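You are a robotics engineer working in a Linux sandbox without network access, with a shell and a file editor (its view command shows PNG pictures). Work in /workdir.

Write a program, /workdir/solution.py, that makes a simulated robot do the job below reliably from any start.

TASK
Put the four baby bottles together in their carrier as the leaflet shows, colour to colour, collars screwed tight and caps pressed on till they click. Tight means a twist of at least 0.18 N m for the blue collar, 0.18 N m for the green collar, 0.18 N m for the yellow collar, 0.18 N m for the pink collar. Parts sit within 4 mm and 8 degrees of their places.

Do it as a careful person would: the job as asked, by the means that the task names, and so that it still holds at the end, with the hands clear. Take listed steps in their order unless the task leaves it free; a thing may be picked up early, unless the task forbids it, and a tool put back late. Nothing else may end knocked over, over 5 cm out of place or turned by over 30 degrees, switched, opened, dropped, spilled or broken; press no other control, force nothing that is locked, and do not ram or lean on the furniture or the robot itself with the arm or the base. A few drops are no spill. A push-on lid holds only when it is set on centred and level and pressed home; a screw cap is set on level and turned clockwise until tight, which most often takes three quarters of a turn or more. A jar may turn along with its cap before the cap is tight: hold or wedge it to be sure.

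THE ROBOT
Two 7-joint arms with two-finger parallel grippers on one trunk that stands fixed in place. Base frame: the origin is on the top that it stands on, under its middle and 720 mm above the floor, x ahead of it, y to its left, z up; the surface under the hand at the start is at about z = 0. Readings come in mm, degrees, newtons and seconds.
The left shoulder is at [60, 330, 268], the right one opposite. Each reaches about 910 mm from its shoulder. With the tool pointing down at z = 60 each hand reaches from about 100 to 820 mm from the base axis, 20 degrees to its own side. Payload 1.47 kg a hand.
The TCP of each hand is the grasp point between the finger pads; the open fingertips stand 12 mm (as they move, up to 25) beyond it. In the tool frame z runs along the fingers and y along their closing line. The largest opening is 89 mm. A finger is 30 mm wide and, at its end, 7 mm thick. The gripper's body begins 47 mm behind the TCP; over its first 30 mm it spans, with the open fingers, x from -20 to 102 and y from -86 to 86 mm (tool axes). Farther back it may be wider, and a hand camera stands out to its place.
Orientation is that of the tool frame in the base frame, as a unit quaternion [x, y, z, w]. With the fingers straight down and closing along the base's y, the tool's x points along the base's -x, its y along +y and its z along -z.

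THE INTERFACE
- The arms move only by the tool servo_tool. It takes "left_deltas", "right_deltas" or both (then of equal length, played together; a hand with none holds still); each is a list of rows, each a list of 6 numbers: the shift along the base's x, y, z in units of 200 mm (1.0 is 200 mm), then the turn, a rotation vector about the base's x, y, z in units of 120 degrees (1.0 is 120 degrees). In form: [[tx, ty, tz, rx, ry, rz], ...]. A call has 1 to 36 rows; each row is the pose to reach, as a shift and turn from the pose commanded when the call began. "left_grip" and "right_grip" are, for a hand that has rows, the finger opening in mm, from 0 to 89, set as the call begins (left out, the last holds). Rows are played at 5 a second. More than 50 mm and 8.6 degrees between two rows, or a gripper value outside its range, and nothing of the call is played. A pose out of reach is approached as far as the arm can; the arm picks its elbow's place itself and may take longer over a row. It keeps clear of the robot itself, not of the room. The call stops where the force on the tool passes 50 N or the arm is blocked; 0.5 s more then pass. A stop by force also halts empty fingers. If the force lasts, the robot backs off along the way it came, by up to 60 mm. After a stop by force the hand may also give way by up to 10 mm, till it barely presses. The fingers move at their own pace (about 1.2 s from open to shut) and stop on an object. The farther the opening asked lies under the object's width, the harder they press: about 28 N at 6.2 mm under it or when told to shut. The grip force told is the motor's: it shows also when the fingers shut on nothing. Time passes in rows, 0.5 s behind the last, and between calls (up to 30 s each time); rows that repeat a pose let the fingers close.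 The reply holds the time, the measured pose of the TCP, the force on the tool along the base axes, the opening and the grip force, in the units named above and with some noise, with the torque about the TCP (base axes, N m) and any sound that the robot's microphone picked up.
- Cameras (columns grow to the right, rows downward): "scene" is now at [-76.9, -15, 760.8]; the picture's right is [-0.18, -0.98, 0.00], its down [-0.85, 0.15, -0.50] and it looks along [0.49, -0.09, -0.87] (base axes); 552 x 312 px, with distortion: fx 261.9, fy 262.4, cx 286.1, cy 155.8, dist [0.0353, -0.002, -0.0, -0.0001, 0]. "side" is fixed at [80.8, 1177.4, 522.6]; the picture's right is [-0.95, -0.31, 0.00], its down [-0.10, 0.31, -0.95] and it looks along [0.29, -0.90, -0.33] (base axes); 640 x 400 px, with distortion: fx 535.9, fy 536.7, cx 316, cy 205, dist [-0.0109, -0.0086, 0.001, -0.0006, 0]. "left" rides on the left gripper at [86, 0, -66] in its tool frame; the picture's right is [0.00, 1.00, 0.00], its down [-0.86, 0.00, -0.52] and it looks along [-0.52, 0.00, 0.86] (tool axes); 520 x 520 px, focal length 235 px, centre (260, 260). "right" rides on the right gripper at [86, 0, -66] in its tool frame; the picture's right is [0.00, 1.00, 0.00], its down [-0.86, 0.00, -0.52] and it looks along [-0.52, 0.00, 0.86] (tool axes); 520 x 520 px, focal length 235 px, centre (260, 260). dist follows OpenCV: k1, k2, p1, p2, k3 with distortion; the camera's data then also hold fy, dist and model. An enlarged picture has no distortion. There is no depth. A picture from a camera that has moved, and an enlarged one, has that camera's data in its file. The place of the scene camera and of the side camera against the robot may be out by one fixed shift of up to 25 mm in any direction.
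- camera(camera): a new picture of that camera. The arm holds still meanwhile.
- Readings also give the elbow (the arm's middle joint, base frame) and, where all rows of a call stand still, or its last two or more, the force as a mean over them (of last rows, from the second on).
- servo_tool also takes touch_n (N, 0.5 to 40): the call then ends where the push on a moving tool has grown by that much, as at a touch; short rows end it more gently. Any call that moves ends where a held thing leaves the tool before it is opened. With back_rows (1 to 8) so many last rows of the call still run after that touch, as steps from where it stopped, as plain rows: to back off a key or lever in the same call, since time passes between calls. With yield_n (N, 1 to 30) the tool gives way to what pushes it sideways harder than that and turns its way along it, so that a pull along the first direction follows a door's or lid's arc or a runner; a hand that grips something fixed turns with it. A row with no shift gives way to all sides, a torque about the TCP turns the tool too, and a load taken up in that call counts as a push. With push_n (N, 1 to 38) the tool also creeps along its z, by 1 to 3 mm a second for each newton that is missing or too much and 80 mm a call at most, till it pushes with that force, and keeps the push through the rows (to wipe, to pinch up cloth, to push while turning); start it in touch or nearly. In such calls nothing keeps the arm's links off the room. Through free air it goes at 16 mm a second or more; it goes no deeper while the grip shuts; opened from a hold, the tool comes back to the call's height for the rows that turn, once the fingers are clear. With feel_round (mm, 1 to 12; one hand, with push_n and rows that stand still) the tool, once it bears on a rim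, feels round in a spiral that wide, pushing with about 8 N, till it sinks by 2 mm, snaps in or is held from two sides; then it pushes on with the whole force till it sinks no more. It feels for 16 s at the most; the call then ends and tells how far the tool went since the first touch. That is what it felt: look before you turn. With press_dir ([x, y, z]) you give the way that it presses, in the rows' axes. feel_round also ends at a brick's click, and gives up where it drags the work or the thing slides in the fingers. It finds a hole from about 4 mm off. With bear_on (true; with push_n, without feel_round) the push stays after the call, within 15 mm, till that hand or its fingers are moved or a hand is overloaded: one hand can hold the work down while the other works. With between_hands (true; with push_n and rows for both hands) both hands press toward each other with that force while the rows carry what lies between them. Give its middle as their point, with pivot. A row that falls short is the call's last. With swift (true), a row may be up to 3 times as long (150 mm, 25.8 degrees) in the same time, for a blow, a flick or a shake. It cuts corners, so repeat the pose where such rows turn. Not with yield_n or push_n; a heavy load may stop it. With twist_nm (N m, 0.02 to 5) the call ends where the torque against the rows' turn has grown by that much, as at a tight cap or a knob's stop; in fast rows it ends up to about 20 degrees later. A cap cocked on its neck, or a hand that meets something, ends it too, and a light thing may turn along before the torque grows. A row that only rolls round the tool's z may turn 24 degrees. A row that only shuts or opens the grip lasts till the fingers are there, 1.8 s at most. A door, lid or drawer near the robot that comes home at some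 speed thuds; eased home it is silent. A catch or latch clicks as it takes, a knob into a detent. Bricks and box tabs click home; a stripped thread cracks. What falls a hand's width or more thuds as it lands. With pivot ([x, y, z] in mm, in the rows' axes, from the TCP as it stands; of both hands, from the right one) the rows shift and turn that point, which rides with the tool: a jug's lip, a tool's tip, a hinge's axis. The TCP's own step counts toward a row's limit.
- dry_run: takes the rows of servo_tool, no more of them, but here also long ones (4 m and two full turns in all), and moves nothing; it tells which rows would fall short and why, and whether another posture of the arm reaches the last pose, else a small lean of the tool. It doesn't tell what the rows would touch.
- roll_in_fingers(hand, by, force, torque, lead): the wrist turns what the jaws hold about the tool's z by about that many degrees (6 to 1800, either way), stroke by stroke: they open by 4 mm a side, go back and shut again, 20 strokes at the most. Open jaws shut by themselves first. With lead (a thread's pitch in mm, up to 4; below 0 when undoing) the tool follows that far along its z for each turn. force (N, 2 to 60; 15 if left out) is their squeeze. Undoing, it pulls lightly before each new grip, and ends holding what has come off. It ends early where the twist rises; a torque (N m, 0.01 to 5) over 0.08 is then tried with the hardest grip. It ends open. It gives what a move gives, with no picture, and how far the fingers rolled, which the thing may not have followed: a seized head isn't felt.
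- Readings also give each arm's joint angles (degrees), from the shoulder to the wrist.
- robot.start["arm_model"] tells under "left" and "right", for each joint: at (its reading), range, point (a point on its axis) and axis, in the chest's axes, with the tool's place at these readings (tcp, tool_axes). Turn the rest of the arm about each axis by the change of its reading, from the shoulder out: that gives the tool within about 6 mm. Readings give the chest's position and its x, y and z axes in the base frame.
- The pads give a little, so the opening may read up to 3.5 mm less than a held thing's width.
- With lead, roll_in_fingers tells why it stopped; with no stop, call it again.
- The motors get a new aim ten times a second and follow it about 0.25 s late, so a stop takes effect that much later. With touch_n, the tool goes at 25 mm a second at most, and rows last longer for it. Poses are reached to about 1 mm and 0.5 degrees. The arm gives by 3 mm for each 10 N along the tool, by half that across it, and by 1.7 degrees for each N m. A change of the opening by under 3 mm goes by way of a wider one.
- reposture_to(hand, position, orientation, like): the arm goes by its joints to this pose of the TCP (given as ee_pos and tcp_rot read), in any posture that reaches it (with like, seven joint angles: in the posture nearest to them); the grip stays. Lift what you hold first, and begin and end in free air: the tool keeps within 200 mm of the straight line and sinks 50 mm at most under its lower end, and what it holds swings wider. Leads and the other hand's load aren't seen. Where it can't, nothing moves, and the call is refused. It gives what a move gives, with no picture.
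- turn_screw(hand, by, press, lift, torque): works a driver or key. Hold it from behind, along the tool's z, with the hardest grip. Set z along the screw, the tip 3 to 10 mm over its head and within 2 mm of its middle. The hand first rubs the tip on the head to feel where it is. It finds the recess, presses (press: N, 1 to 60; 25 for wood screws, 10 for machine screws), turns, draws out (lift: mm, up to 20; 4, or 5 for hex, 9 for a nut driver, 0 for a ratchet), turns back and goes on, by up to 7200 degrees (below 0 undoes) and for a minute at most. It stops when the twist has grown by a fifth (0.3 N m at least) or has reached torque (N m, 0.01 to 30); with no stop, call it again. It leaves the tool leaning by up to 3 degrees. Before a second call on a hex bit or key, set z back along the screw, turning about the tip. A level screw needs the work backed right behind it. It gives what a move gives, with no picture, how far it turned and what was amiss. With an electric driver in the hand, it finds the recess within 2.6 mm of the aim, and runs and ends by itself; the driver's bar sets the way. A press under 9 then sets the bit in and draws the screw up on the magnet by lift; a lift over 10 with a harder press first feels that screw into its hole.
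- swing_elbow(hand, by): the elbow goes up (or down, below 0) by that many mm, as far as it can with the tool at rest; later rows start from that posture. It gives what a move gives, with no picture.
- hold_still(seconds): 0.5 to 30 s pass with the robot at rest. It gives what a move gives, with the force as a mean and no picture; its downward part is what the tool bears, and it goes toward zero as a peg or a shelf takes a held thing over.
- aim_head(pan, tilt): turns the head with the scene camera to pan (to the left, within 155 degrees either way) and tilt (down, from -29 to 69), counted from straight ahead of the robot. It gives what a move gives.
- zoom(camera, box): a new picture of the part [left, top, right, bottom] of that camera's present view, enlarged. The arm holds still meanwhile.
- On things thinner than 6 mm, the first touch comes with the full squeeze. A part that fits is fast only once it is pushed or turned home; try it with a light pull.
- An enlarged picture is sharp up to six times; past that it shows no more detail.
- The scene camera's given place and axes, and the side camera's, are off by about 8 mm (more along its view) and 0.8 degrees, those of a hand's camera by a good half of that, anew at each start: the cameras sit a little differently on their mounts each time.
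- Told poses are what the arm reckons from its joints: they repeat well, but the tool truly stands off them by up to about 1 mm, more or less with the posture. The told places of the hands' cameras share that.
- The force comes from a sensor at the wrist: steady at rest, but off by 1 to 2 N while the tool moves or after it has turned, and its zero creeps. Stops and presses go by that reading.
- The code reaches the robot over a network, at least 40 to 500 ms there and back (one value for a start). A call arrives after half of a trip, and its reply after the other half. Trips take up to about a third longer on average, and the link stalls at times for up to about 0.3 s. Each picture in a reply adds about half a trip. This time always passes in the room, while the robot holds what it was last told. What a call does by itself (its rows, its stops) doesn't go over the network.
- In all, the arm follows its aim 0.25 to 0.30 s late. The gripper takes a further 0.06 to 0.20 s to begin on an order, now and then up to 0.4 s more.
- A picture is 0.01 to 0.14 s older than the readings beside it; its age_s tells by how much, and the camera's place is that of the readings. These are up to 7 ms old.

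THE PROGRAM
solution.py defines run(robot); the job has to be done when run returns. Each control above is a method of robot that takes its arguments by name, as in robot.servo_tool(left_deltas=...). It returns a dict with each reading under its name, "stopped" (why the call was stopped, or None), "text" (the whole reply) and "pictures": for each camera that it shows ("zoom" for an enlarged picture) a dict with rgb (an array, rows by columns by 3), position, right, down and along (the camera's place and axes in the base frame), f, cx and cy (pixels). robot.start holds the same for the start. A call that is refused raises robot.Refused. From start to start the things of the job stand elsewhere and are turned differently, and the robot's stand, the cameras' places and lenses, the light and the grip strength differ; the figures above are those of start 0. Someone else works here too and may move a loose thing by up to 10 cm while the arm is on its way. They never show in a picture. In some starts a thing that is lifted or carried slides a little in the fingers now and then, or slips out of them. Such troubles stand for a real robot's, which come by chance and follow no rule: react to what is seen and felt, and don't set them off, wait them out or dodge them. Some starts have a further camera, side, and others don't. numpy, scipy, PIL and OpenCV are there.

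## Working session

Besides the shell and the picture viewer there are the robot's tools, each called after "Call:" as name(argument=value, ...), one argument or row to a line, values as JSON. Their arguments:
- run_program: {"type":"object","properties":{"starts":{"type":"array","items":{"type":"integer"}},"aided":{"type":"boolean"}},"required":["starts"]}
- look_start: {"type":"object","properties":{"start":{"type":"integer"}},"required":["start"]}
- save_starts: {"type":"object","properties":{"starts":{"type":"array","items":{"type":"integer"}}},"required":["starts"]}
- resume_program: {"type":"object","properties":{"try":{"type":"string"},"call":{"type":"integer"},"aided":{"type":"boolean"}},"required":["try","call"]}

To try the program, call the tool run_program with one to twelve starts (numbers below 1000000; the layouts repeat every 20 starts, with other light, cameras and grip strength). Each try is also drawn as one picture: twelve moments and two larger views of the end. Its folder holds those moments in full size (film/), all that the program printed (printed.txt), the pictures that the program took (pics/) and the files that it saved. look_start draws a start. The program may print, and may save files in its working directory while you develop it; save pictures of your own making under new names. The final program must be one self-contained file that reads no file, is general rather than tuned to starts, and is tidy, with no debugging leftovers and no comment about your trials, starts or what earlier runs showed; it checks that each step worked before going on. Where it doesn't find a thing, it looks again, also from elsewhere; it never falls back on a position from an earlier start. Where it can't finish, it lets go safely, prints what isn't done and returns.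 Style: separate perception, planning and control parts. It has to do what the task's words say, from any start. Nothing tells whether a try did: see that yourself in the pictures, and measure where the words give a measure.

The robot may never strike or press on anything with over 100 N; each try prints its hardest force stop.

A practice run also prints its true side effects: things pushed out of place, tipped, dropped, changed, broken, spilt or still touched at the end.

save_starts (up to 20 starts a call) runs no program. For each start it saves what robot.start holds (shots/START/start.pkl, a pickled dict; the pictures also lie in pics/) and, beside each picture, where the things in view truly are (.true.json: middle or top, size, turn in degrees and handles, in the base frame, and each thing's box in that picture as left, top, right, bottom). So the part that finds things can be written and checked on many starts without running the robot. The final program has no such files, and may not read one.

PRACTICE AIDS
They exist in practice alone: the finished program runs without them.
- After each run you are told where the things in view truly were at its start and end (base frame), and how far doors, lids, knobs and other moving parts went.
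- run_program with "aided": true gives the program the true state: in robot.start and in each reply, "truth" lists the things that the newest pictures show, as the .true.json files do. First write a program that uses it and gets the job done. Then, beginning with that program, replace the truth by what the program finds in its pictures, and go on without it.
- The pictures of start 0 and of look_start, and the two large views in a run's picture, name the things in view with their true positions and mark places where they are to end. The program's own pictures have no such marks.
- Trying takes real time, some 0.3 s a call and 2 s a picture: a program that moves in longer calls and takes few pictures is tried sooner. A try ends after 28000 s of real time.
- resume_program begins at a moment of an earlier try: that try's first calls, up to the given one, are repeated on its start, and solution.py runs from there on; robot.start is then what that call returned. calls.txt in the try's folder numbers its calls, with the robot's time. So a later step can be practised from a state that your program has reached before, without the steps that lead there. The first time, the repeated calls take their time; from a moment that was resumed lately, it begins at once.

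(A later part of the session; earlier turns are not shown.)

View /workdir/view/a.png

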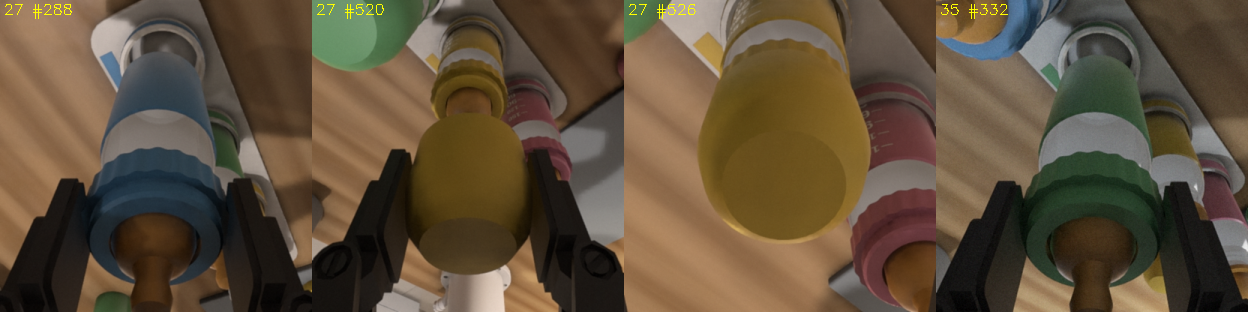

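```bash
cd /workdir && wc -l src/* && cat mk.sh build.sh dev.py
```

```text
   527 src/a_models.py
   304 src/b_fit.py
   119 src/c_find.py
   185 src/d_find.py
   391 src/e_plan.py
   159 src/f_control.py
   567 src/g_job.py
     9 src/shapes.txt
  2261 total
#!/bin/bash
# development build: program + logging wrapper; optional argument: a file of extra code
cd /workdir && ./build.sh && python - "$1" <<'PY'
import sys, ast
t=open('built.py').read()+open('dev.py').read().replace('#EXTRA\n',open(sys.argv[1]).read() if sys.argv[1] else '')
ast.parse(t); open('solution.py','w').write(t)
PY
wc -l built.py; python -m pyflakes built.py 2>/dev/null
#!/bin/bash
cd /workdir
python - <<'PY'
import glob
t=''.join(open(f).read() for f in sorted(glob.glob('src/[a-z]_*.py')))
t=t.replace('#SHAPES\n',open('src/shapes.txt').read())
open('built.py','w').write(t.rstrip()+'\n')
PY


# ---------------------------------------------------------------- development wrapper
import pickle as _pk, time as _tm, traceback as _tb, os as _os, resource as _rs
np.set_printoptions(precision=1, suppress=True, linewidth=220)
_log = open("log.txt", "w", buffering=1)
_S = {"n": 0, "truth": [], "clock": 0.0, "rec": [], "pic": 0}
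def _L(*a): print(f"#{_S['n']} [{_S['clock']:.0f}]", *a, file=_log)
class _Proxy:
    def __init__(s, r): s._r = r; s.start = r.start; s.Refused = r.Refused
    def __getattr__(s, name):
        f = getattr(s._r, name)
        def call(**kw):
            if _S["clock"] > _MAXCLOCK or _S.get("mishaps", 0) > _MAXMISHAPS: raise _Abort
            _S["n"] += 1
            try: r = f(**kw)
            except Exception as x: _L(name, "REFUSED", x); raise
            _S["clock"] = r.get("clock", _S["clock"])
            if r.get("truth") and name in ("camera", "zoom"): _S["truth"] = r["truth"]
            if name == "dry_run":
                if "fall short" in r["text"]: _L("  dry", r["text"][:300])
            elif name in ("camera", "zoom"): _S["pic"] += 1; _L("  " + name, _S["pic"])
            else:
                h = kw.get("hand") or ("left" if "left_deltas" in kw else "right")
                P = Pose(np.array(r[h + "_ee_pos"]), Rotation.from_quat(r[h + "_tcp_rot"]).as_matrix())
                extra = [l for l in r["text"].split("\n") if not l.startswith(("left_", "right_", "chest", "head", "clock", "left joints", "right joints", "truth"))]
                _L("  ", h[0], len(kw.get(h + "_deltas", [])), {k: (round(v, 2) if isinstance(v, float) else v) for k, v in kw.items() if "deltas" not in k and k not in ("position", "orientation", "like", "hand")}, "" if name == "servo_tool" else name, P.position, P.attitude.round(0), "F", r[h + "_contact_force"], "Mz", r[h + "_moment"][2], "w", r[h + "_gripper_width"], "q", np.round(r[h + "_joint angles"]).astype(int), " | ".join(e.split(";")[0].replace("the force on the tool changed by as much as was asked", "touch").replace(f" ({h} hand)", "") for e in extra if not e.startswith("stops so far"))[:200])
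            return r
        return call
def _true(part):
    key = {"bottle": part.colour + " baby", "teat": "teat", "collar": part.colour + " collar", "cap": part.colour + " bottle cap"}[part.kind]
    c = [t for t in _S["truth"] if key in t["name"]]
    if not c: return ""
    t = min(c, key=lambda t: np.linalg.norm(part.middle - t["centre"]))
    return f"ERR {part.middle - t['centre']} tilt {t['tilt']}"
def _P(p): return f"{p.name} {p.middle} t{p.tilt:.1f} {_true(p)}" if p else "None"
def _wrap(cls, name, before=None, after=None):
    f = getattr(cls, name)
    def g(*a, **k):
        if before: _L(name, before(*a, **k))
        r = f(*a, **k)
        if after: _L(name, "->", after(r, *a, **k))
        return r
    setattr(cls, name, g)
_close = fit_closely
def fit_closely(v, guess, others, stiffness):
    r = _close(v, guess, others, stiffness)
    _S["rec"].append(dict(n=_S["n"], pic=_S["pic"], tcp=v.tool[0], opening=v.opening, lens=dict(vars(v.lens)), guess=guess, result=r, others=list(others), stiffness=stiffness, steps=(), truth=_S["truth"]))
    e = weigh([v], r, others, 1.0)
    _L("close", f"snug {snugness(v, r, others):.2f} score {e.score:.2f}/{e.points}", _P(r), "moved", r.middle - guess.middle)
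    return r
def _lean(g): return np.degrees(np.arctan2(g.held.axis[0], -g.held.axis[2]))
_wrap(Scout, "survey", None, lambda r, s: f"carrier {s.table.carrier.origin} {bearing(s.table.carrier.frame[:,0]):.1f} leaflet {s.table.leaflet.origin} missing {s.table.missing()} " + str([(h, a.lens.error[:3], np.degrees(a.lens.error[3:])) for h, a in s.mover.arms.items()]) + "".join("\n      " + _P(p) for p in s.table.loose if p.tilt > 6))
_wrap(GripPlanner, "next_transfer", None, lambda r, *a: r and f"{r.hand} {_P(r.part)} lean {_lean(r.grip):.0f} cost {r.pick.cost:.1f} open {r.pick.opening} goal {r.goal.middle} t{r.goal.tilt:.0f}")
_wrap(Scout, "examine_held", None, lambda r, s, arm, v: f"{r} origin {arm.grip.held.origin} lean {_lean(arm.grip):.1f} roll {np.degrees(arm.grip.held.axis[1]):.1f}")
_wrap(Mover, "straighten", lambda s, arm: f"{arm.hand} drift {s._drift(arm):.0f}", lambda r, *a: r)
_wrap(Scout, "examine_seat", None, lambda r, s, arm, v, c: f"{getattr(r,'score',r):.2f} carrier {s.table.carrier.origin} {bearing(s.table.carrier.frame[:,0]):.1f} " + (_P(s.table.stacks[c][0]) if s.table.stacks[c] else str(s.table.carrier.well(c))))
_wrap(Scout, "search", lambda s, near=None: f"{s.table.missing()} {near}", lambda r, s, near=None: f"{s.table.missing()} {_P(s.table.loose[-1]) if s.table.loose else ''}")
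_wrap(Scout, "_find", None, lambda r, s, v, w, g, oc=True: f"{len(v)} views, gone {[p.name for p in g]} " + ("; ".join(f"{x.score:.2f} {_P(x.part)}" for x in r) if len(w) < 8 else str([round(float(x.score), 2) for x in r])))
_wrap(Scout, "_refind_carrier", None, lambda r, s, v: f"{r} {s.table.carrier.origin}")
_wrap(Scout, "trace_towel", None, lambda r, s: f"{len(r)} views, middle {s.table.ground.towel.middle} cells {len(s.table.ground.towel.cells)} touching {[p.name for p in s.table.loose if s.table.ground.towel.touches(p)]}")
_wrap(Scout, "_calibrate", None, lambda r, s, h: f"{h} {s.table.carrier.origin} {[round(weigh([v], s.table.carrier, (), 1.5).score, 2) for v in r]}")
_wrap(GripPlanner, "fold", lambda s, place, shift: f"{place} {shift}", lambda r, *a: r and f"{r[0]} {r[1].position} {r[1].attitude}")
class _Abort(Exception): pass
_mi = Mishap.__init__
def _minit(s, *a):
    _mi(s, *a); _L("MISHAP", *a); _S["mishaps"] = _S.get("mishaps", 0) + 1
Mishap.__init__ = _minit
class _Pickler(_pk.Pickler):
    def persistent_id(s, o):
        if isinstance(o, type) and globals().get(o.__name__) is o and o.__module__ == Pose.__module__: return o.__name__
        if isinstance(o, _Proxy): return "robot"
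def _save(fitter):
    with open(f"state_{_S['n']}.pkl", "wb") as f: _Pickler(f).dump(fitter)
def _load(path, robot):
    class U(_pk.Unpickler):
        def persistent_load(s, name): return robot if name == "robot" else globals()[name]
    return U(open(path, "rb")).load()
for _name in ("fit", "tighten", "press_cap"):
    _wrap(Fitter, _name, lambda s, *a: (_save(s), a)[1])
_RESUME = None; _MAXCLOCK = 1100; _MAXMISHAPS = 8
def _experiment(fitter): assemble(fitter.table, fitter)
#EXTRA
_run = run
def run(robot):
    t0 = _tm.time()
    try:
        if _RESUME:
            _S["n"] = int(_RESUME.split("_")[-1][:-4]); _S["clock"] = robot.start["clock"]
            _experiment(_load(_RESUME, _Proxy(robot)))
        else: _run(_Proxy(robot))
    except _Abort: print("ABORTED by the development limits")
    except Exception: _L(_tb.format_exc()); print(_tb.format_exc()[-600:])
    def plain(x):
        if isinstance(x, (Part, Carrier, Leaflet)): return (type(x).__name__, {k: v for k, v in vars(x).items() if not (k == "frame" and isinstance(x, Part))})
        return [plain(y) for y in x] if isinstance(x, list) else x
    _pk.dump([{k: plain(v) for k, v in r.items()} for r in _S["rec"]], open("fits.pkl", "wb"))
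    print(f"calls {_S['n']} pics {_S['pic']} clock {_S['clock']:.0f} real {_tm.time() - t0:.0f} cpu {_tm.process_time():.0f} MB {_rs.getrusage(0).ru_maxrss // 1024} cpus {_os.cpu_count()}")
```

```bash
cd /workdir && cat src/g_job.py
```

```text
# ======================================================================================
# The job
# ======================================================================================

VANTAGES = (((330, 230, 330), 0, 8), ((420, 180, 330), 75, 0), ((400, 400, 330), 80, 5),
            ((400, 280, 330), 190, -8), ((380, 190, 300), 270, 0), ((280, 520, 330), 265, 0))
PARKING = ((180, 560, 350), 242, 0)


def on_side(hand, position, yaw, pitch):
    """A pose given for the left hand, mirrored for the right one."""
    side = 1 if hand == "left" else -1
    return Pose.facing(np.multiply(position, [1, side, 1]), side * yaw, 0, pitch)


def around(part, margin):
    """Points that enclose the part with a margin."""
    surface = part.surface()
    return surface + margin * unit(surface - part.middle)


class Mover:
    """Moves one arm at a time over the table, while the other waits at the side."""

    def __init__(self, robot, table, chains):
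        readings = dict(robot.start)
        self.arms = {hand: Arm(robot, hand, readings) for hand in HANDS}
        self.planner = RoutePlanner(table, chains)
        self.parked = set()

    def use(self, hand):
        for other in set(HANDS) - {hand}:
            self.park(other)
        self.parked.discard(hand)
        return self.arms[hand]

    def park(self, hand):
        if hand not in self.parked and not self.travel(self.arms[hand], on_side(hand, *PARKING)):
            raise Mishap(f"the {hand} arm finds no way to the side")
        self.parked.add(hand)

    def travel(self, arm, goal, opening=None, then=()):
        """Go to goal by a clear way, provided that the poses after it are in reach too; tells whether it went."""
        if not arm.grip and self._drift(arm) > 45:
            self.straighten(arm)
        return (self._go(arm, goal, opening, then)
                or self._drift(arm) > 15 and self.straighten(arm) and self._go(arm, goal, opening, then))

    def _go(self, arm, goal, opening=None, then=()):
        widest = max(arm.opening, opening or 0)
        routes = self.planner.routes(arm.hand, arm.pose, arm.joints, goal, widest, arm.grip and arm.grip.held)
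        for route in islice(routes, 4):
            if arm.can_follow([*route, *then]):
                arm.follow(route, opening)
                return True
        return False

    def _usual_posture(self, arm):
        joints, reached = self.planner.chains[arm.hand].solve([arm.pose])
        return joints[0] if reached[0] else arm.joints

    def _drift(self, arm):
        """How far the elbow has wandered from where the plans expect it."""
        return abs(arm.joints - self._usual_posture(arm))[2]

    def straighten(self, arm):
        """Bring the arm back to its usual posture, high over the table; tells whether that was possible."""
        base, pose = self.planner.chains[arm.hand].base, arm.pose
        offset = (pose.position - base) * [1, 1, 0]
        height = 390 if arm.grip else 310
        high = Pose.facing(base + np.clip(np.linalg.norm(offset), 280, 520) * unit(offset) + height * UP, pose.attitude[0])
        if not self._go(arm, high):
            return False
        with suppress(Mishap):
            arm.take_posture(self._usual_posture(arm))
        return self._drift(arm) < 15


class Scout:
    """Finds the things on the table and keeps their places up to date."""
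    CLEAR = {"bottle": 0.5, "teat": 0.36, "collar": 0.6, "cap": 0.6}

    def __init__(self, table, mover):
        self.table, self.mover = table, mover
        self.random = np.random.default_rng(0)
        self.disproved = []

    def _tour(self, hands=("right", "left"), scatter=0.0):
        """Bring the hands to places from which they see the table; yields a picture from each."""
        for hand, (position, yaw, pitch) in product(hands, VANTAGES):
            arm, stray = self.mover.use(hand), scatter * self.random.uniform(-1, 1, 4)
            if self.mover.travel(arm, on_side(hand, position + stray[:3] * [70, 70, 30], yaw + 20 * stray[3], pitch),
                                 None if arm.grip else 88):
                yield arm, arm.look()

    def _circle(self, place, hand=None):
        """Bring a hand, by default the nearer one, over a place from several sides; yields a picture from each."""
        arm = self.mover.use(hand or HANDS[int(place[1] < 0)])
        base = self.mover.planner.chains[arm.hand].base
        azimuth, radius = bearing(place - base), np.linalg.norm((place - base)[:2])
        yaws = azimuth + np.array([305, 225, 135, 55])
        for yaw in yaws if arm.joints[6] * np.sign(base[1]) > 0 else yaws[::-1]:
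            for reach in np.clip(radius, 260, 640) - np.array([0, 80, 160]):
                pose = Pose.facing(base + reach * heading(azimuth) - 40 * heading(yaw) + 220 * UP, yaw)
                if self.mover.travel(arm, pose, 88):
                    yield arm, arm.look()
                    break

    def survey(self):
        """Look the table over, set the cameras right by the carrier, and find all the things."""
        table, views = self.table, []
        for scatter in (0.0, 0.3, 0.6):
            views += [view for _, view in self._tour(scatter=scatter)]
            for arm in self.mover.arms.values():
                arm.lens.wood = wood_tone([view.picture for view in views if view.lens is arm.lens])
            for view in views:
                view.recolour()
            table.carrier = find_carrier(views)
            if table.carrier:
                break
        else:
            raise Mishap("the carrier is nowhere to be seen")
        table.ground = Ground(views)
        table.leaflet = find_leaflet(views, table.ground)
        for hand in HANDS:
            views += self._calibrate(hand)
        for view in views:
            view.remount()
        table.ground = Ground(views)
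        table.leaflet = find_leaflet(views, table.ground)
        self._take_stock(views + self.trace_towel(), 0.0, on_carrier=False)

    def _calibrate(self, hand):
        """Set that hand's camera right by the carrier; gives the wide pictures taken for it."""
        table = self.table
        for _ in range(3):
            rims = np.array([table.carrier.well(colour) + 55 * heading(a) for colour in COLOURS for a in range(0, 360, 90)])
            views = [view for arm, wide in self._circle(table.carrier.middle, hand) for view in (wide, arm.zoom(rims))]
            self.mover.arms[hand].lens.error = np.zeros(6)
            table.carrier = calibrate(views, find_carrier(views[::2]) or table.carrier)
            if views and min(weigh([view], table.carrier, (), 1.5).score for view in views) > 0.35:
                break
        return views[::2]

    def trace_towel(self):
        """Look at the towel from all sides to tell what it covers; gives the pictures."""
        ground = self.table.ground
        views = [view for _, view in self._circle(ground.towel.middle)] if len(ground.towel.cells) else []
        if views:
            ground.towel = Towel(views, self.table.parts())
        return views

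    def look_under_towel(self):
        """After the towel has been moved: find where it lies now and what has come to light."""
        self._take_stock(self.trace_towel(), 0.7)

    def search(self, near=None):
        """Look for the parts that are missing: round the given place first, then all over the table."""
        if not self.table.missing():
            return
        views = []
        for _, view in in_turn(self._circle(near) if near is not None else (), self._tour(scatter=1.0)):
            views.append(view)
            self._take_stock(views[-8:], 0.9 if len(views) < 3 else 0.7)
            if not self.table.missing():
                return
        self._take_stock(views, 0.0)

    def _take_stock(self, views, strictness, on_carrier=True):
        """Look in the pictures for the parts that are missing or are no longer where they were."""
        table = self.table
        if self._gone(views, table.carrier):
            self._refind_carrier(views)
        gone = [part for part in table.loose if self._gone(views, part)]
        wanted = table.missing() + [(part.kind, part.colour) for part in gone]
        for sighting in self._find(views, wanted, gone, on_carrier) if wanted else []:
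            part, clarity = sighting.part, sighting.score / self.CLEAR[sighting.part.kind]
            former = [old for old in table.loose if old in gone and old.name == part.name]
            doubted = any(old.name == part.name and overlapping(old, part) for old in self.disproved)
            if (part.kind, part.colour) in table.missing():
                table.loose += [part] if clarity > (1.0 if doubted else strictness) else []
            elif former and clarity > 0.9:
                table.loose[table.loose.index(former[0])] = part

    def _find(self, views, wanted, gone, on_carrier=True):
        table = self.table

        def allowed(spot):
            beside_carrier = table.carrier.distance(spot[None] * [1, 1, 0])[0] > 0
            return table.leaflet.distance(spot[None])[0] > -5 and (on_carrier or beside_carrier)

        seats = [replace(table.seat(kind, well), colour=paint) for (kind, paint), well in product(set(wanted), COLOURS)
                 if on_carrier and len(table.stacks[well]) == KINDS.index(kind)]
        return PartSearch(views, table.ground, table.things(*gone), allowed).find(wanted, seats)

    def _gone(self, views, body):
        """Whether the pictures show the body's place well, and no sign of it."""
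        evidence = weigh(best_views(views, body.middle, 3), body, self.table.things(body), 2.5)
        return evidence.points > 20 and evidence.outline < 0.15

    def _refind_carrier(self, views):
        table, carrier = self.table, find_carrier(views)
        if carrier:
            carrier = fit_body(views, carrier, (), ON_TABLE, (1.5, 1.0))
        if carrier and carrier.colours == table.carrier.colours and weigh(views, carrier, (), 1.5).score > 0.3:
            table.move_carrier(carrier)
            return True
        return False

    def examine(self, arm, part):
        """Take a close look at a loose part and round it; gives the part as it now is, or None."""
        table = self.table
        close, wide = arm.zoom(around(part, 18)), arm.look()
        table.loose.remove(part)
        seen = self._make_out(close, part, fit_any_way)
        if not seen:
            sightings = self._find([close, wide], [(part.kind, part.colour)], [])
            clear = [s.part for s in sightings if s.score > 0.8 * self.CLEAR[part.kind]]
            seen = next(filter(None, in_turn((self._make_out(close, s.part, fit_any_way) for s in sightings), clear)), None)
        if not seen:
            self.disproved.append(part)
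            self.search(part.middle)
            return None
        seen = (seen.upright() if seen.tilt < 2 else seen).above_table()
        table.loose.append(seen)
        self._take_stock([wide], 1.0)
        return seen if seen in table.loose else None

    def inspect(self, part):
        """Go and look at a loose part from above, in case it lies otherwise than was thought."""
        for arm, _ in islice(self._circle(part.middle), self.random.integers(3), None):
            return self.examine(arm, part)

    def _make_out(self, view, guess, fit):
        """The part near the guess that a close picture shows beyond doubt, or None."""
        others = self.table.things(guess)
        part = fit(view, guess, others, looseness(5, 5))
        plain = weigh([view], part, others, 1.0)
        sure = snugness(view, part, others) > SNUG - 0.03 and plain.score > 0.6 * self.CLEAR[part.kind] and plain.points > 20
        return part if sure else None

    def examine_held(self, arm, view):
        """Find how the part really sits in the fingers; tells whether the picture showed that."""
        pose = arm.pose
        part = fit_closely(view, pose.to_base(arm.grip.held), (), looseness([4, 1.2, 5], [1.5, 8, 1.5], pose.rotation))
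        if snugness(view, part, ()) < SNUG - 0.03:
            return False
        arm.grip = replace(arm.grip, held=pose.to_tool(part))
        return True

    def examine_seat(self, arm, view, colour):
        """Correct the places of the carrier and of what stands in that colour's well."""
        table = self.table
        held = [arm.pose.to_base(arm.grip.held)] if arm.grip else []
        others = table.parts() + held
        carrier = fit_body([view], table.carrier, others, looseness([4, 4, 0.05], [0.05, 0.05, 1.0]), (1.5, 1.0, 0.6, 0.4))
        evidence = weigh([view], carrier, others, 1.0)
        if evidence.score < 0.25:
            views = in_turn([arm.look()], (view for _, view in self._tour([arm.hand])))
            if not any(self._refind_carrier([view]) for view in views):
                raise Mishap("the carrier is nowhere to be seen")
            return evidence
        table.move_carrier(carrier)
        stack = table.stacks[colour]
        if stack:
            bottle = fit_body([view], stack[0], table.things(stack[0]) + held, looseness([1.2, 1.2, 0.3], 0.3), (0.7, 0.4, 0.3))
            stack[:] = [part.moved(np.eye(3), (bottle.middle - stack[0].middle) * [1, 1, 0]) for part in stack]
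        return evidence

    def check_top(self, arm, colour):
        """Make sure by a close look that the top part in that colour's well sits as it should."""
        table, expected = self.table, self.table.stacks[colour][-1]
        view = arm.zoom(around(expected, 18))
        for fit in (fit_closely, fit_any_way):
            seen = self._make_out(view, expected, fit)
            if seen and seen.sits_at(expected):
                return
        table.unseat(colour)
        table.loose += [seen] if seen else []
        raise Mishap(f"the {expected.name} does not sit in its place")


class Fitter:
    """Picks parts up, seats them, screws collars tight and presses caps on."""
    TIGHT = 0.18
    TRIES = np.array([[0, 0, 0], [0, 0, 0], [1, 0, 0], [-1, 0, 0], [0, 1, 0], [0, -1, 0]])
    LEEWAY = {"bottle": 3.5, "teat": 2.0, "collar": 2.0, "cap": 1.5}
    NEARLY_IN = {"bottle": 8.0, "teat": 4.0, "collar": 4.0, "cap": 3.5}

    def __init__(self, table, chains, mover, scout):
        self.table, self.mover, self.scout = table, mover, scout
        self.planner = GripPlanner(table, chains)

    def fit(self, kind, colour):
        """Do one step of the leaflet for one bottle."""
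        clicked = len(self.table.stacks[colour]) == KINDS.index(kind) and self.seat(kind, colour)
        if kind == "collar":
            self.tighten(colour)
        if kind == "cap" and not clicked:
            self.press_cap(colour)
        self.table.settle(kind, colour)

    def seat(self, kind, colour):
        """Bring the part to that colour's well, if need be by way of another place; tells whether it clicked."""
        table, sort = self.table, Table.sort(kind, colour)
        for _ in range(12):
            if not any((part.kind, part.colour) == sort for part in table.loose):
                self.scout.search()
            seat = table.seat(kind, colour)
            part = min((p for p in table.loose if (p.kind, p.colour) == sort),
                       key=lambda p: np.linalg.norm(p.middle - seat.middle), default=None)
            if not part:
                raise Mishap(f"the {seat.name} is not to be seen")
            if part.sits_at(seat):
                table.loose.remove(part)
                table.stacks[colour].append(seat)
                return False
            transfer = self.planner.next_transfer(part, seat)
            if not transfer:
                self.scout.inspect(part)
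                raise Mishap(f"there is no way to take the {seat.name}")
            arm = self.mover.use(transfer.hand)
            if self.pick(arm, transfer):
                if transfer.goal is seat:
                    return self.insert(arm, kind, colour)
                self.set_down(arm, transfer.goal)
                if table.ground.towel.touches(transfer.part):
                    self.scout.look_under_towel()
        raise Mishap(f"the {kind} for the {colour} bottle is not to be got hold of")

    def pick(self, arm, transfer):
        """Take the part, unless it is out of reach or a close look calls for a new plan; tells whether it did."""
        grip, (_, planned, opening) = transfer.grip, transfer.pick
        if not self.mover.travel(arm, planned.backed(STAND_OFF), opening, then=[planned]):
            self.planner.shun(arm.hand, planned)
            return False
        part = self.scout.examine(arm, transfer.part)
        pose = part and grip.near(part, planned.rotation)
        if not pose or (pose.apart(planned) > (9, 8)).any():
            return False
        arm.follow([pose.backed(STAND_OFF - 10)])
        arm.feel(pose, 5)
        if arm.pose.apart(pose)[0] > 4:
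            self.planner.shun(arm.hand, pose)
            arm.follow([pose.backed(STAND_OFF)])
            return False
        self.table.loose.remove(part)
        arm.set_opening(0)
        arm.grip = grip
        arm.check_grip()
        arm.follow([arm.pose.raised(25)])
        return True

    def fold_towel(self, place, shift):
        """Pinch the towel near place, lift that piece and lay it down that much farther on."""
        plan = self.planner.fold(place, shift)
        if not plan:
            raise Mishap("the towel is not to be got hold of")
        hand, pose = plan
        arm = self.mover.use(hand)
        self.planner.shun(hand, pose)
        if self.mover.travel(arm, pose.raised(FOLD), PINCH, then=[pose]):
            arm.feel(pose.raised(-3), 5)
            arm.pinch()
            arm.rise(40)
            over = Pose(pose.position + shift, pose.rotation)
            arm.follow([pose.raised(FOLD), over.raised(FOLD)])
            arm.feel(over.raised(FOLD / 2), 3)
            arm.set_opening(PINCH + 10)
            arm.follow([over.raised(FOLD + 40)])
            self.scout.look_under_towel()

    def _hover(self, arm, goal):
        """Carry the held part over goal; gives the stance from which it is to be left there."""
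        for _ in range(4):
            stance = self.planner.stance(arm.hand, arm.grip, goal)
            if not stance:
                break
            if self.mover.travel(arm, stance.pose.raised(LEAD_IN[goal.kind]), then=[stance.pose]):
                return stance
            self.planner.shun(arm.hand, stance.pose)
        raise Mishap(f"there is no way to put the {goal.name} down")

    @staticmethod
    def _let_go(arm, opening):
        arm.grip = None
        arm.set_opening(opening)
        arm.follow([arm.pose.backed(STAND_OFF)])

    def set_down(self, arm, goal):
        """Leave the held part on the table."""
        stance = self._hover(arm, goal)
        self.scout.examine_held(arm, arm.zoom(around(arm.pose.to_base(arm.grip.held), 14)))
        pose = arm.grip.near(goal, stance.pose.rotation)
        arm.follow([pose.raised(20)])
        arm.feel(pose.raised(-5 - goal.lowest), 3, stride=3)
        part = arm.pose.to_base(arm.grip.held)
        part = part.upright() if part.tilt < 45 else part
        self.table.loose.append(part.raised(-part.lowest))
        self._let_go(arm, stance.opening)

    def insert(self, arm, kind, colour):
        """Set the held part in its place and let go of it; tells whether it clicked."""
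        table, lead_in = self.table, LEAD_IN[kind]
        arm.clicked = False
        for aside in self.TRIES:
            stance = self._hover(arm, table.seat(kind, colour))
            well = table.carrier.well(colour) + [45 * heading(a) for a in range(0, 360, 45)]
            view = arm.zoom(np.r_[around(arm.pose.to_base(arm.grip.held), 10), well])
            self.scout.examine_held(arm, view)
            if self.scout.examine_seat(arm, view, colour).score < 0.25:
                continue
            seat = table.seat(kind, colour)
            pose = arm.grip.near(seat, stance.pose.rotation)
            if (pose.apart(stance.pose) > (10, 8)).any():
                continue
            pose = Pose(pose.position + about(UP, pose.attitude[0]) @ aside * self.LEEWAY[kind], pose.rotation)
            arm.follow([pose.raised(lead_in - 5)])
            arm.feel(pose.raised(-2.5), 5, stride=5)
            if arm.pose.position[2] - pose.position[2] < self.NEARLY_IN[kind]:
                break
            arm.follow([pose.raised(lead_in)])
        else:
            raise Mishap(f"the {kind} does not go into its place on the {colour} bottle")
        if kind == "cap" and not arm.clicked:
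            arm.feel(pose.raised(-10), 12, stride=2)
        table.stacks[colour].append(seat)
        self._let_go(arm, stance.opening)
        self.scout.check_top(arm, colour)
        return arm.clicked

    def _come_over(self, part, tcp, opening):
        """Bring a hand straight over the part; gives the arm, its pose at tcp and how far it can turn from there."""
        for _ in range(3):
            stroke = self.planner.stroke(part, tcp, opening)
            if not stroke:
                break
            hand, pose, degrees = stroke
            arm = self.mover.use(hand)
            if self.mover.travel(arm, pose.raised(40), opening, then=[pose]):
                return arm, pose, degrees
            self.planner.shun(hand, pose)
        raise Mishap(f"the {part.name} cannot be reached from above")

    def tighten(self, colour):
        """Run the collar down, stroke by stroke; then bear on it hard, which wedges the bottle in its well, and twist."""
        stack = self.table.stacks[colour]
        over_foot = 12.0 + finger_reach(43.0)
        home = stack[0].origin[2] + Table.HOME["collar"] + over_foot
        arm, start, sweep = self._come_over(stack[2], stack[2].at(over_foot), 58)
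        height, slips = np.inf, 0
        for _ in range(int(1500 / max(sweep, 100)) + 3):
            self._take_ring(arm, start)
            idle, last = arm.twist, height < home + 2.5
            push = 33 if last else 20
            arm.bear_down(start.position + min(slips, 3) * self.table.carrier.frame[:, 0], push)
            limit = max(self.TIGHT + 0.08 - (arm.twist - idle), 0.1)
            turned, stopped = arm.turn(min(sweep, 150) if last else sweep, 12 if last else 20, push_n=push, twist_nm=limit)
            height, slips = arm.pose.position[2], slips + last
            start = start.raised(height - start.position[2])
            stack[2] = replace(stack[2], origin=start.position - over_foot * UP)
            resisted = "torque" in (stopped or "")
            if resisted and height > home + 3.5:
                turned += arm.turn(-turned, push_n=10)[0]
            arm.set_opening(58)
            arm.rise(36)
            if resisted and height < home + 2.5:
                arm.follow([arm.pose.raised(30)])
                return
            arm.turn(-turned)
            arm.follow([start.raised(10)])
        raise Mishap(f"the {stack[2].name} does not get tight")

    @staticmethod
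    def _take_ring(arm, pose):
        """Shut the fingers on the collar's upper ring, so that their tips stand over its shoulder."""
        for _ in range(4):
            arm.feel(pose.raised(1.0), 5)
            arm.set_opening(0)
            width = arm.opening
            if 40 < width < 45.5:
                return
            arm.set_opening(58)
            pose = pose.raised(-3.0 if width < 40 else 2.5)
        raise Mishap("the collar's ring is not to be felt")

    def press_cap(self, colour):
        """Press on the cap's top with the fingertips, harder each time, till it clicks."""
        cap = self.table.stacks[colour][3]
        arm, top, _ = self._come_over(cap, cap.at(cap.shape.height + finger_reach(12)), 12)
        arm.clicked = False
        for force in (20, 30, 38):
            arm.feel(top.raised(-20), force, stride=2)
            arm.follow([top.raised(12)])
            if arm.clicked:
                break
        arm.follow([top.raised(40)], 63)
        self.scout.check_top(arm, colour)
        if not arm.clicked:
            print(f"The {cap.name} sits level and has been pressed hard, but no click was heard.")

    def recover(self):
        """After a mishap: put down what is still held, get clear, and find what has been lost."""
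        for arm in (arm for hand, arm in self.mover.arms.items() if hand not in self.mover.parked):
            if arm.holding:
                with suppress(Mishap):
                    self._set_aside(arm)
            if arm.holding:
                with suppress(Mishap):
                    arm.feel(arm.pose.raised(-arm.pose.to_base(arm.grip.held).lowest - 5), 3)
            place = arm.pose.position
            with suppress(Mishap):
                self._let_go(arm, max(arm.opening, arm.grip.width + 12 if arm.grip else 0))
            with suppress(Mishap):
                self.scout.search(place)

    def _set_aside(self, arm):
        """Leave the held part at a free place: upright if the grip allows, else as it is."""
        part = arm.pose.to_base(arm.grip.held)
        for axis, spot in product((UP, part.axis), self.planner.free_spots(part)):
            goal = replace(part, origin=spot, axis=axis).above_table()
            goal = goal.raised(arm.grip.fall(goal))
            if self.planner.stance(arm.hand, arm.grip, goal):
                return self.set_down(arm, goal)


def assemble(table, fitter):
    """Work through the leaflet's steps, each for all four bottles, taking up again whatever goes wrong."""
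    setbacks = Counter()

    def due(step):
        kind, colour = step
        before = all((earlier, colour) in table.done for earlier in KINDS[:KINDS.index(kind)])
        return before and step not in table.done and setbacks[step] < 6

    def turn(step):
        kind, colour = step
        toward_supply = table.carrier.well(colour)[1] * (1 if kind in ("bottle", "teat") else -1)
        return KINDS.index(kind), setbacks[step] // 2, toward_supply

    while step := min(filter(due, product(KINDS, COLOURS)), key=turn, default=None):
        try:
            fitter.fit(*step)
        except Mishap as mishap:
            print(f"Setback: {mishap}.")
            setbacks[step] += 1
            fitter.recover()


def run(robot):
    table = Table()
    chains = {hand: Chain(robot.start["arm_model"][hand], robot.start["chest position"]) for hand in HANDS}
    mover = Mover(robot, table, chains)
    scout = Scout(table, mover)
    fitter = Fitter(table, chains, mover, scout)
    try:
        scout.survey()
        assemble(table, fitter)
    except Mishap as mishap:
        print(f"Stopping: {mishap}.")
    for hand in HANDS:
        with suppress(Mishap):
            mover.park(hand)
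    undone = [f"{kind} of the {colour} bottle" for kind, colour in product(KINDS, COLOURS) if (kind, colour) not in table.done]
    print("Not done: " + ", ".join(undone) if undone else "All four bottles are put together.")
```

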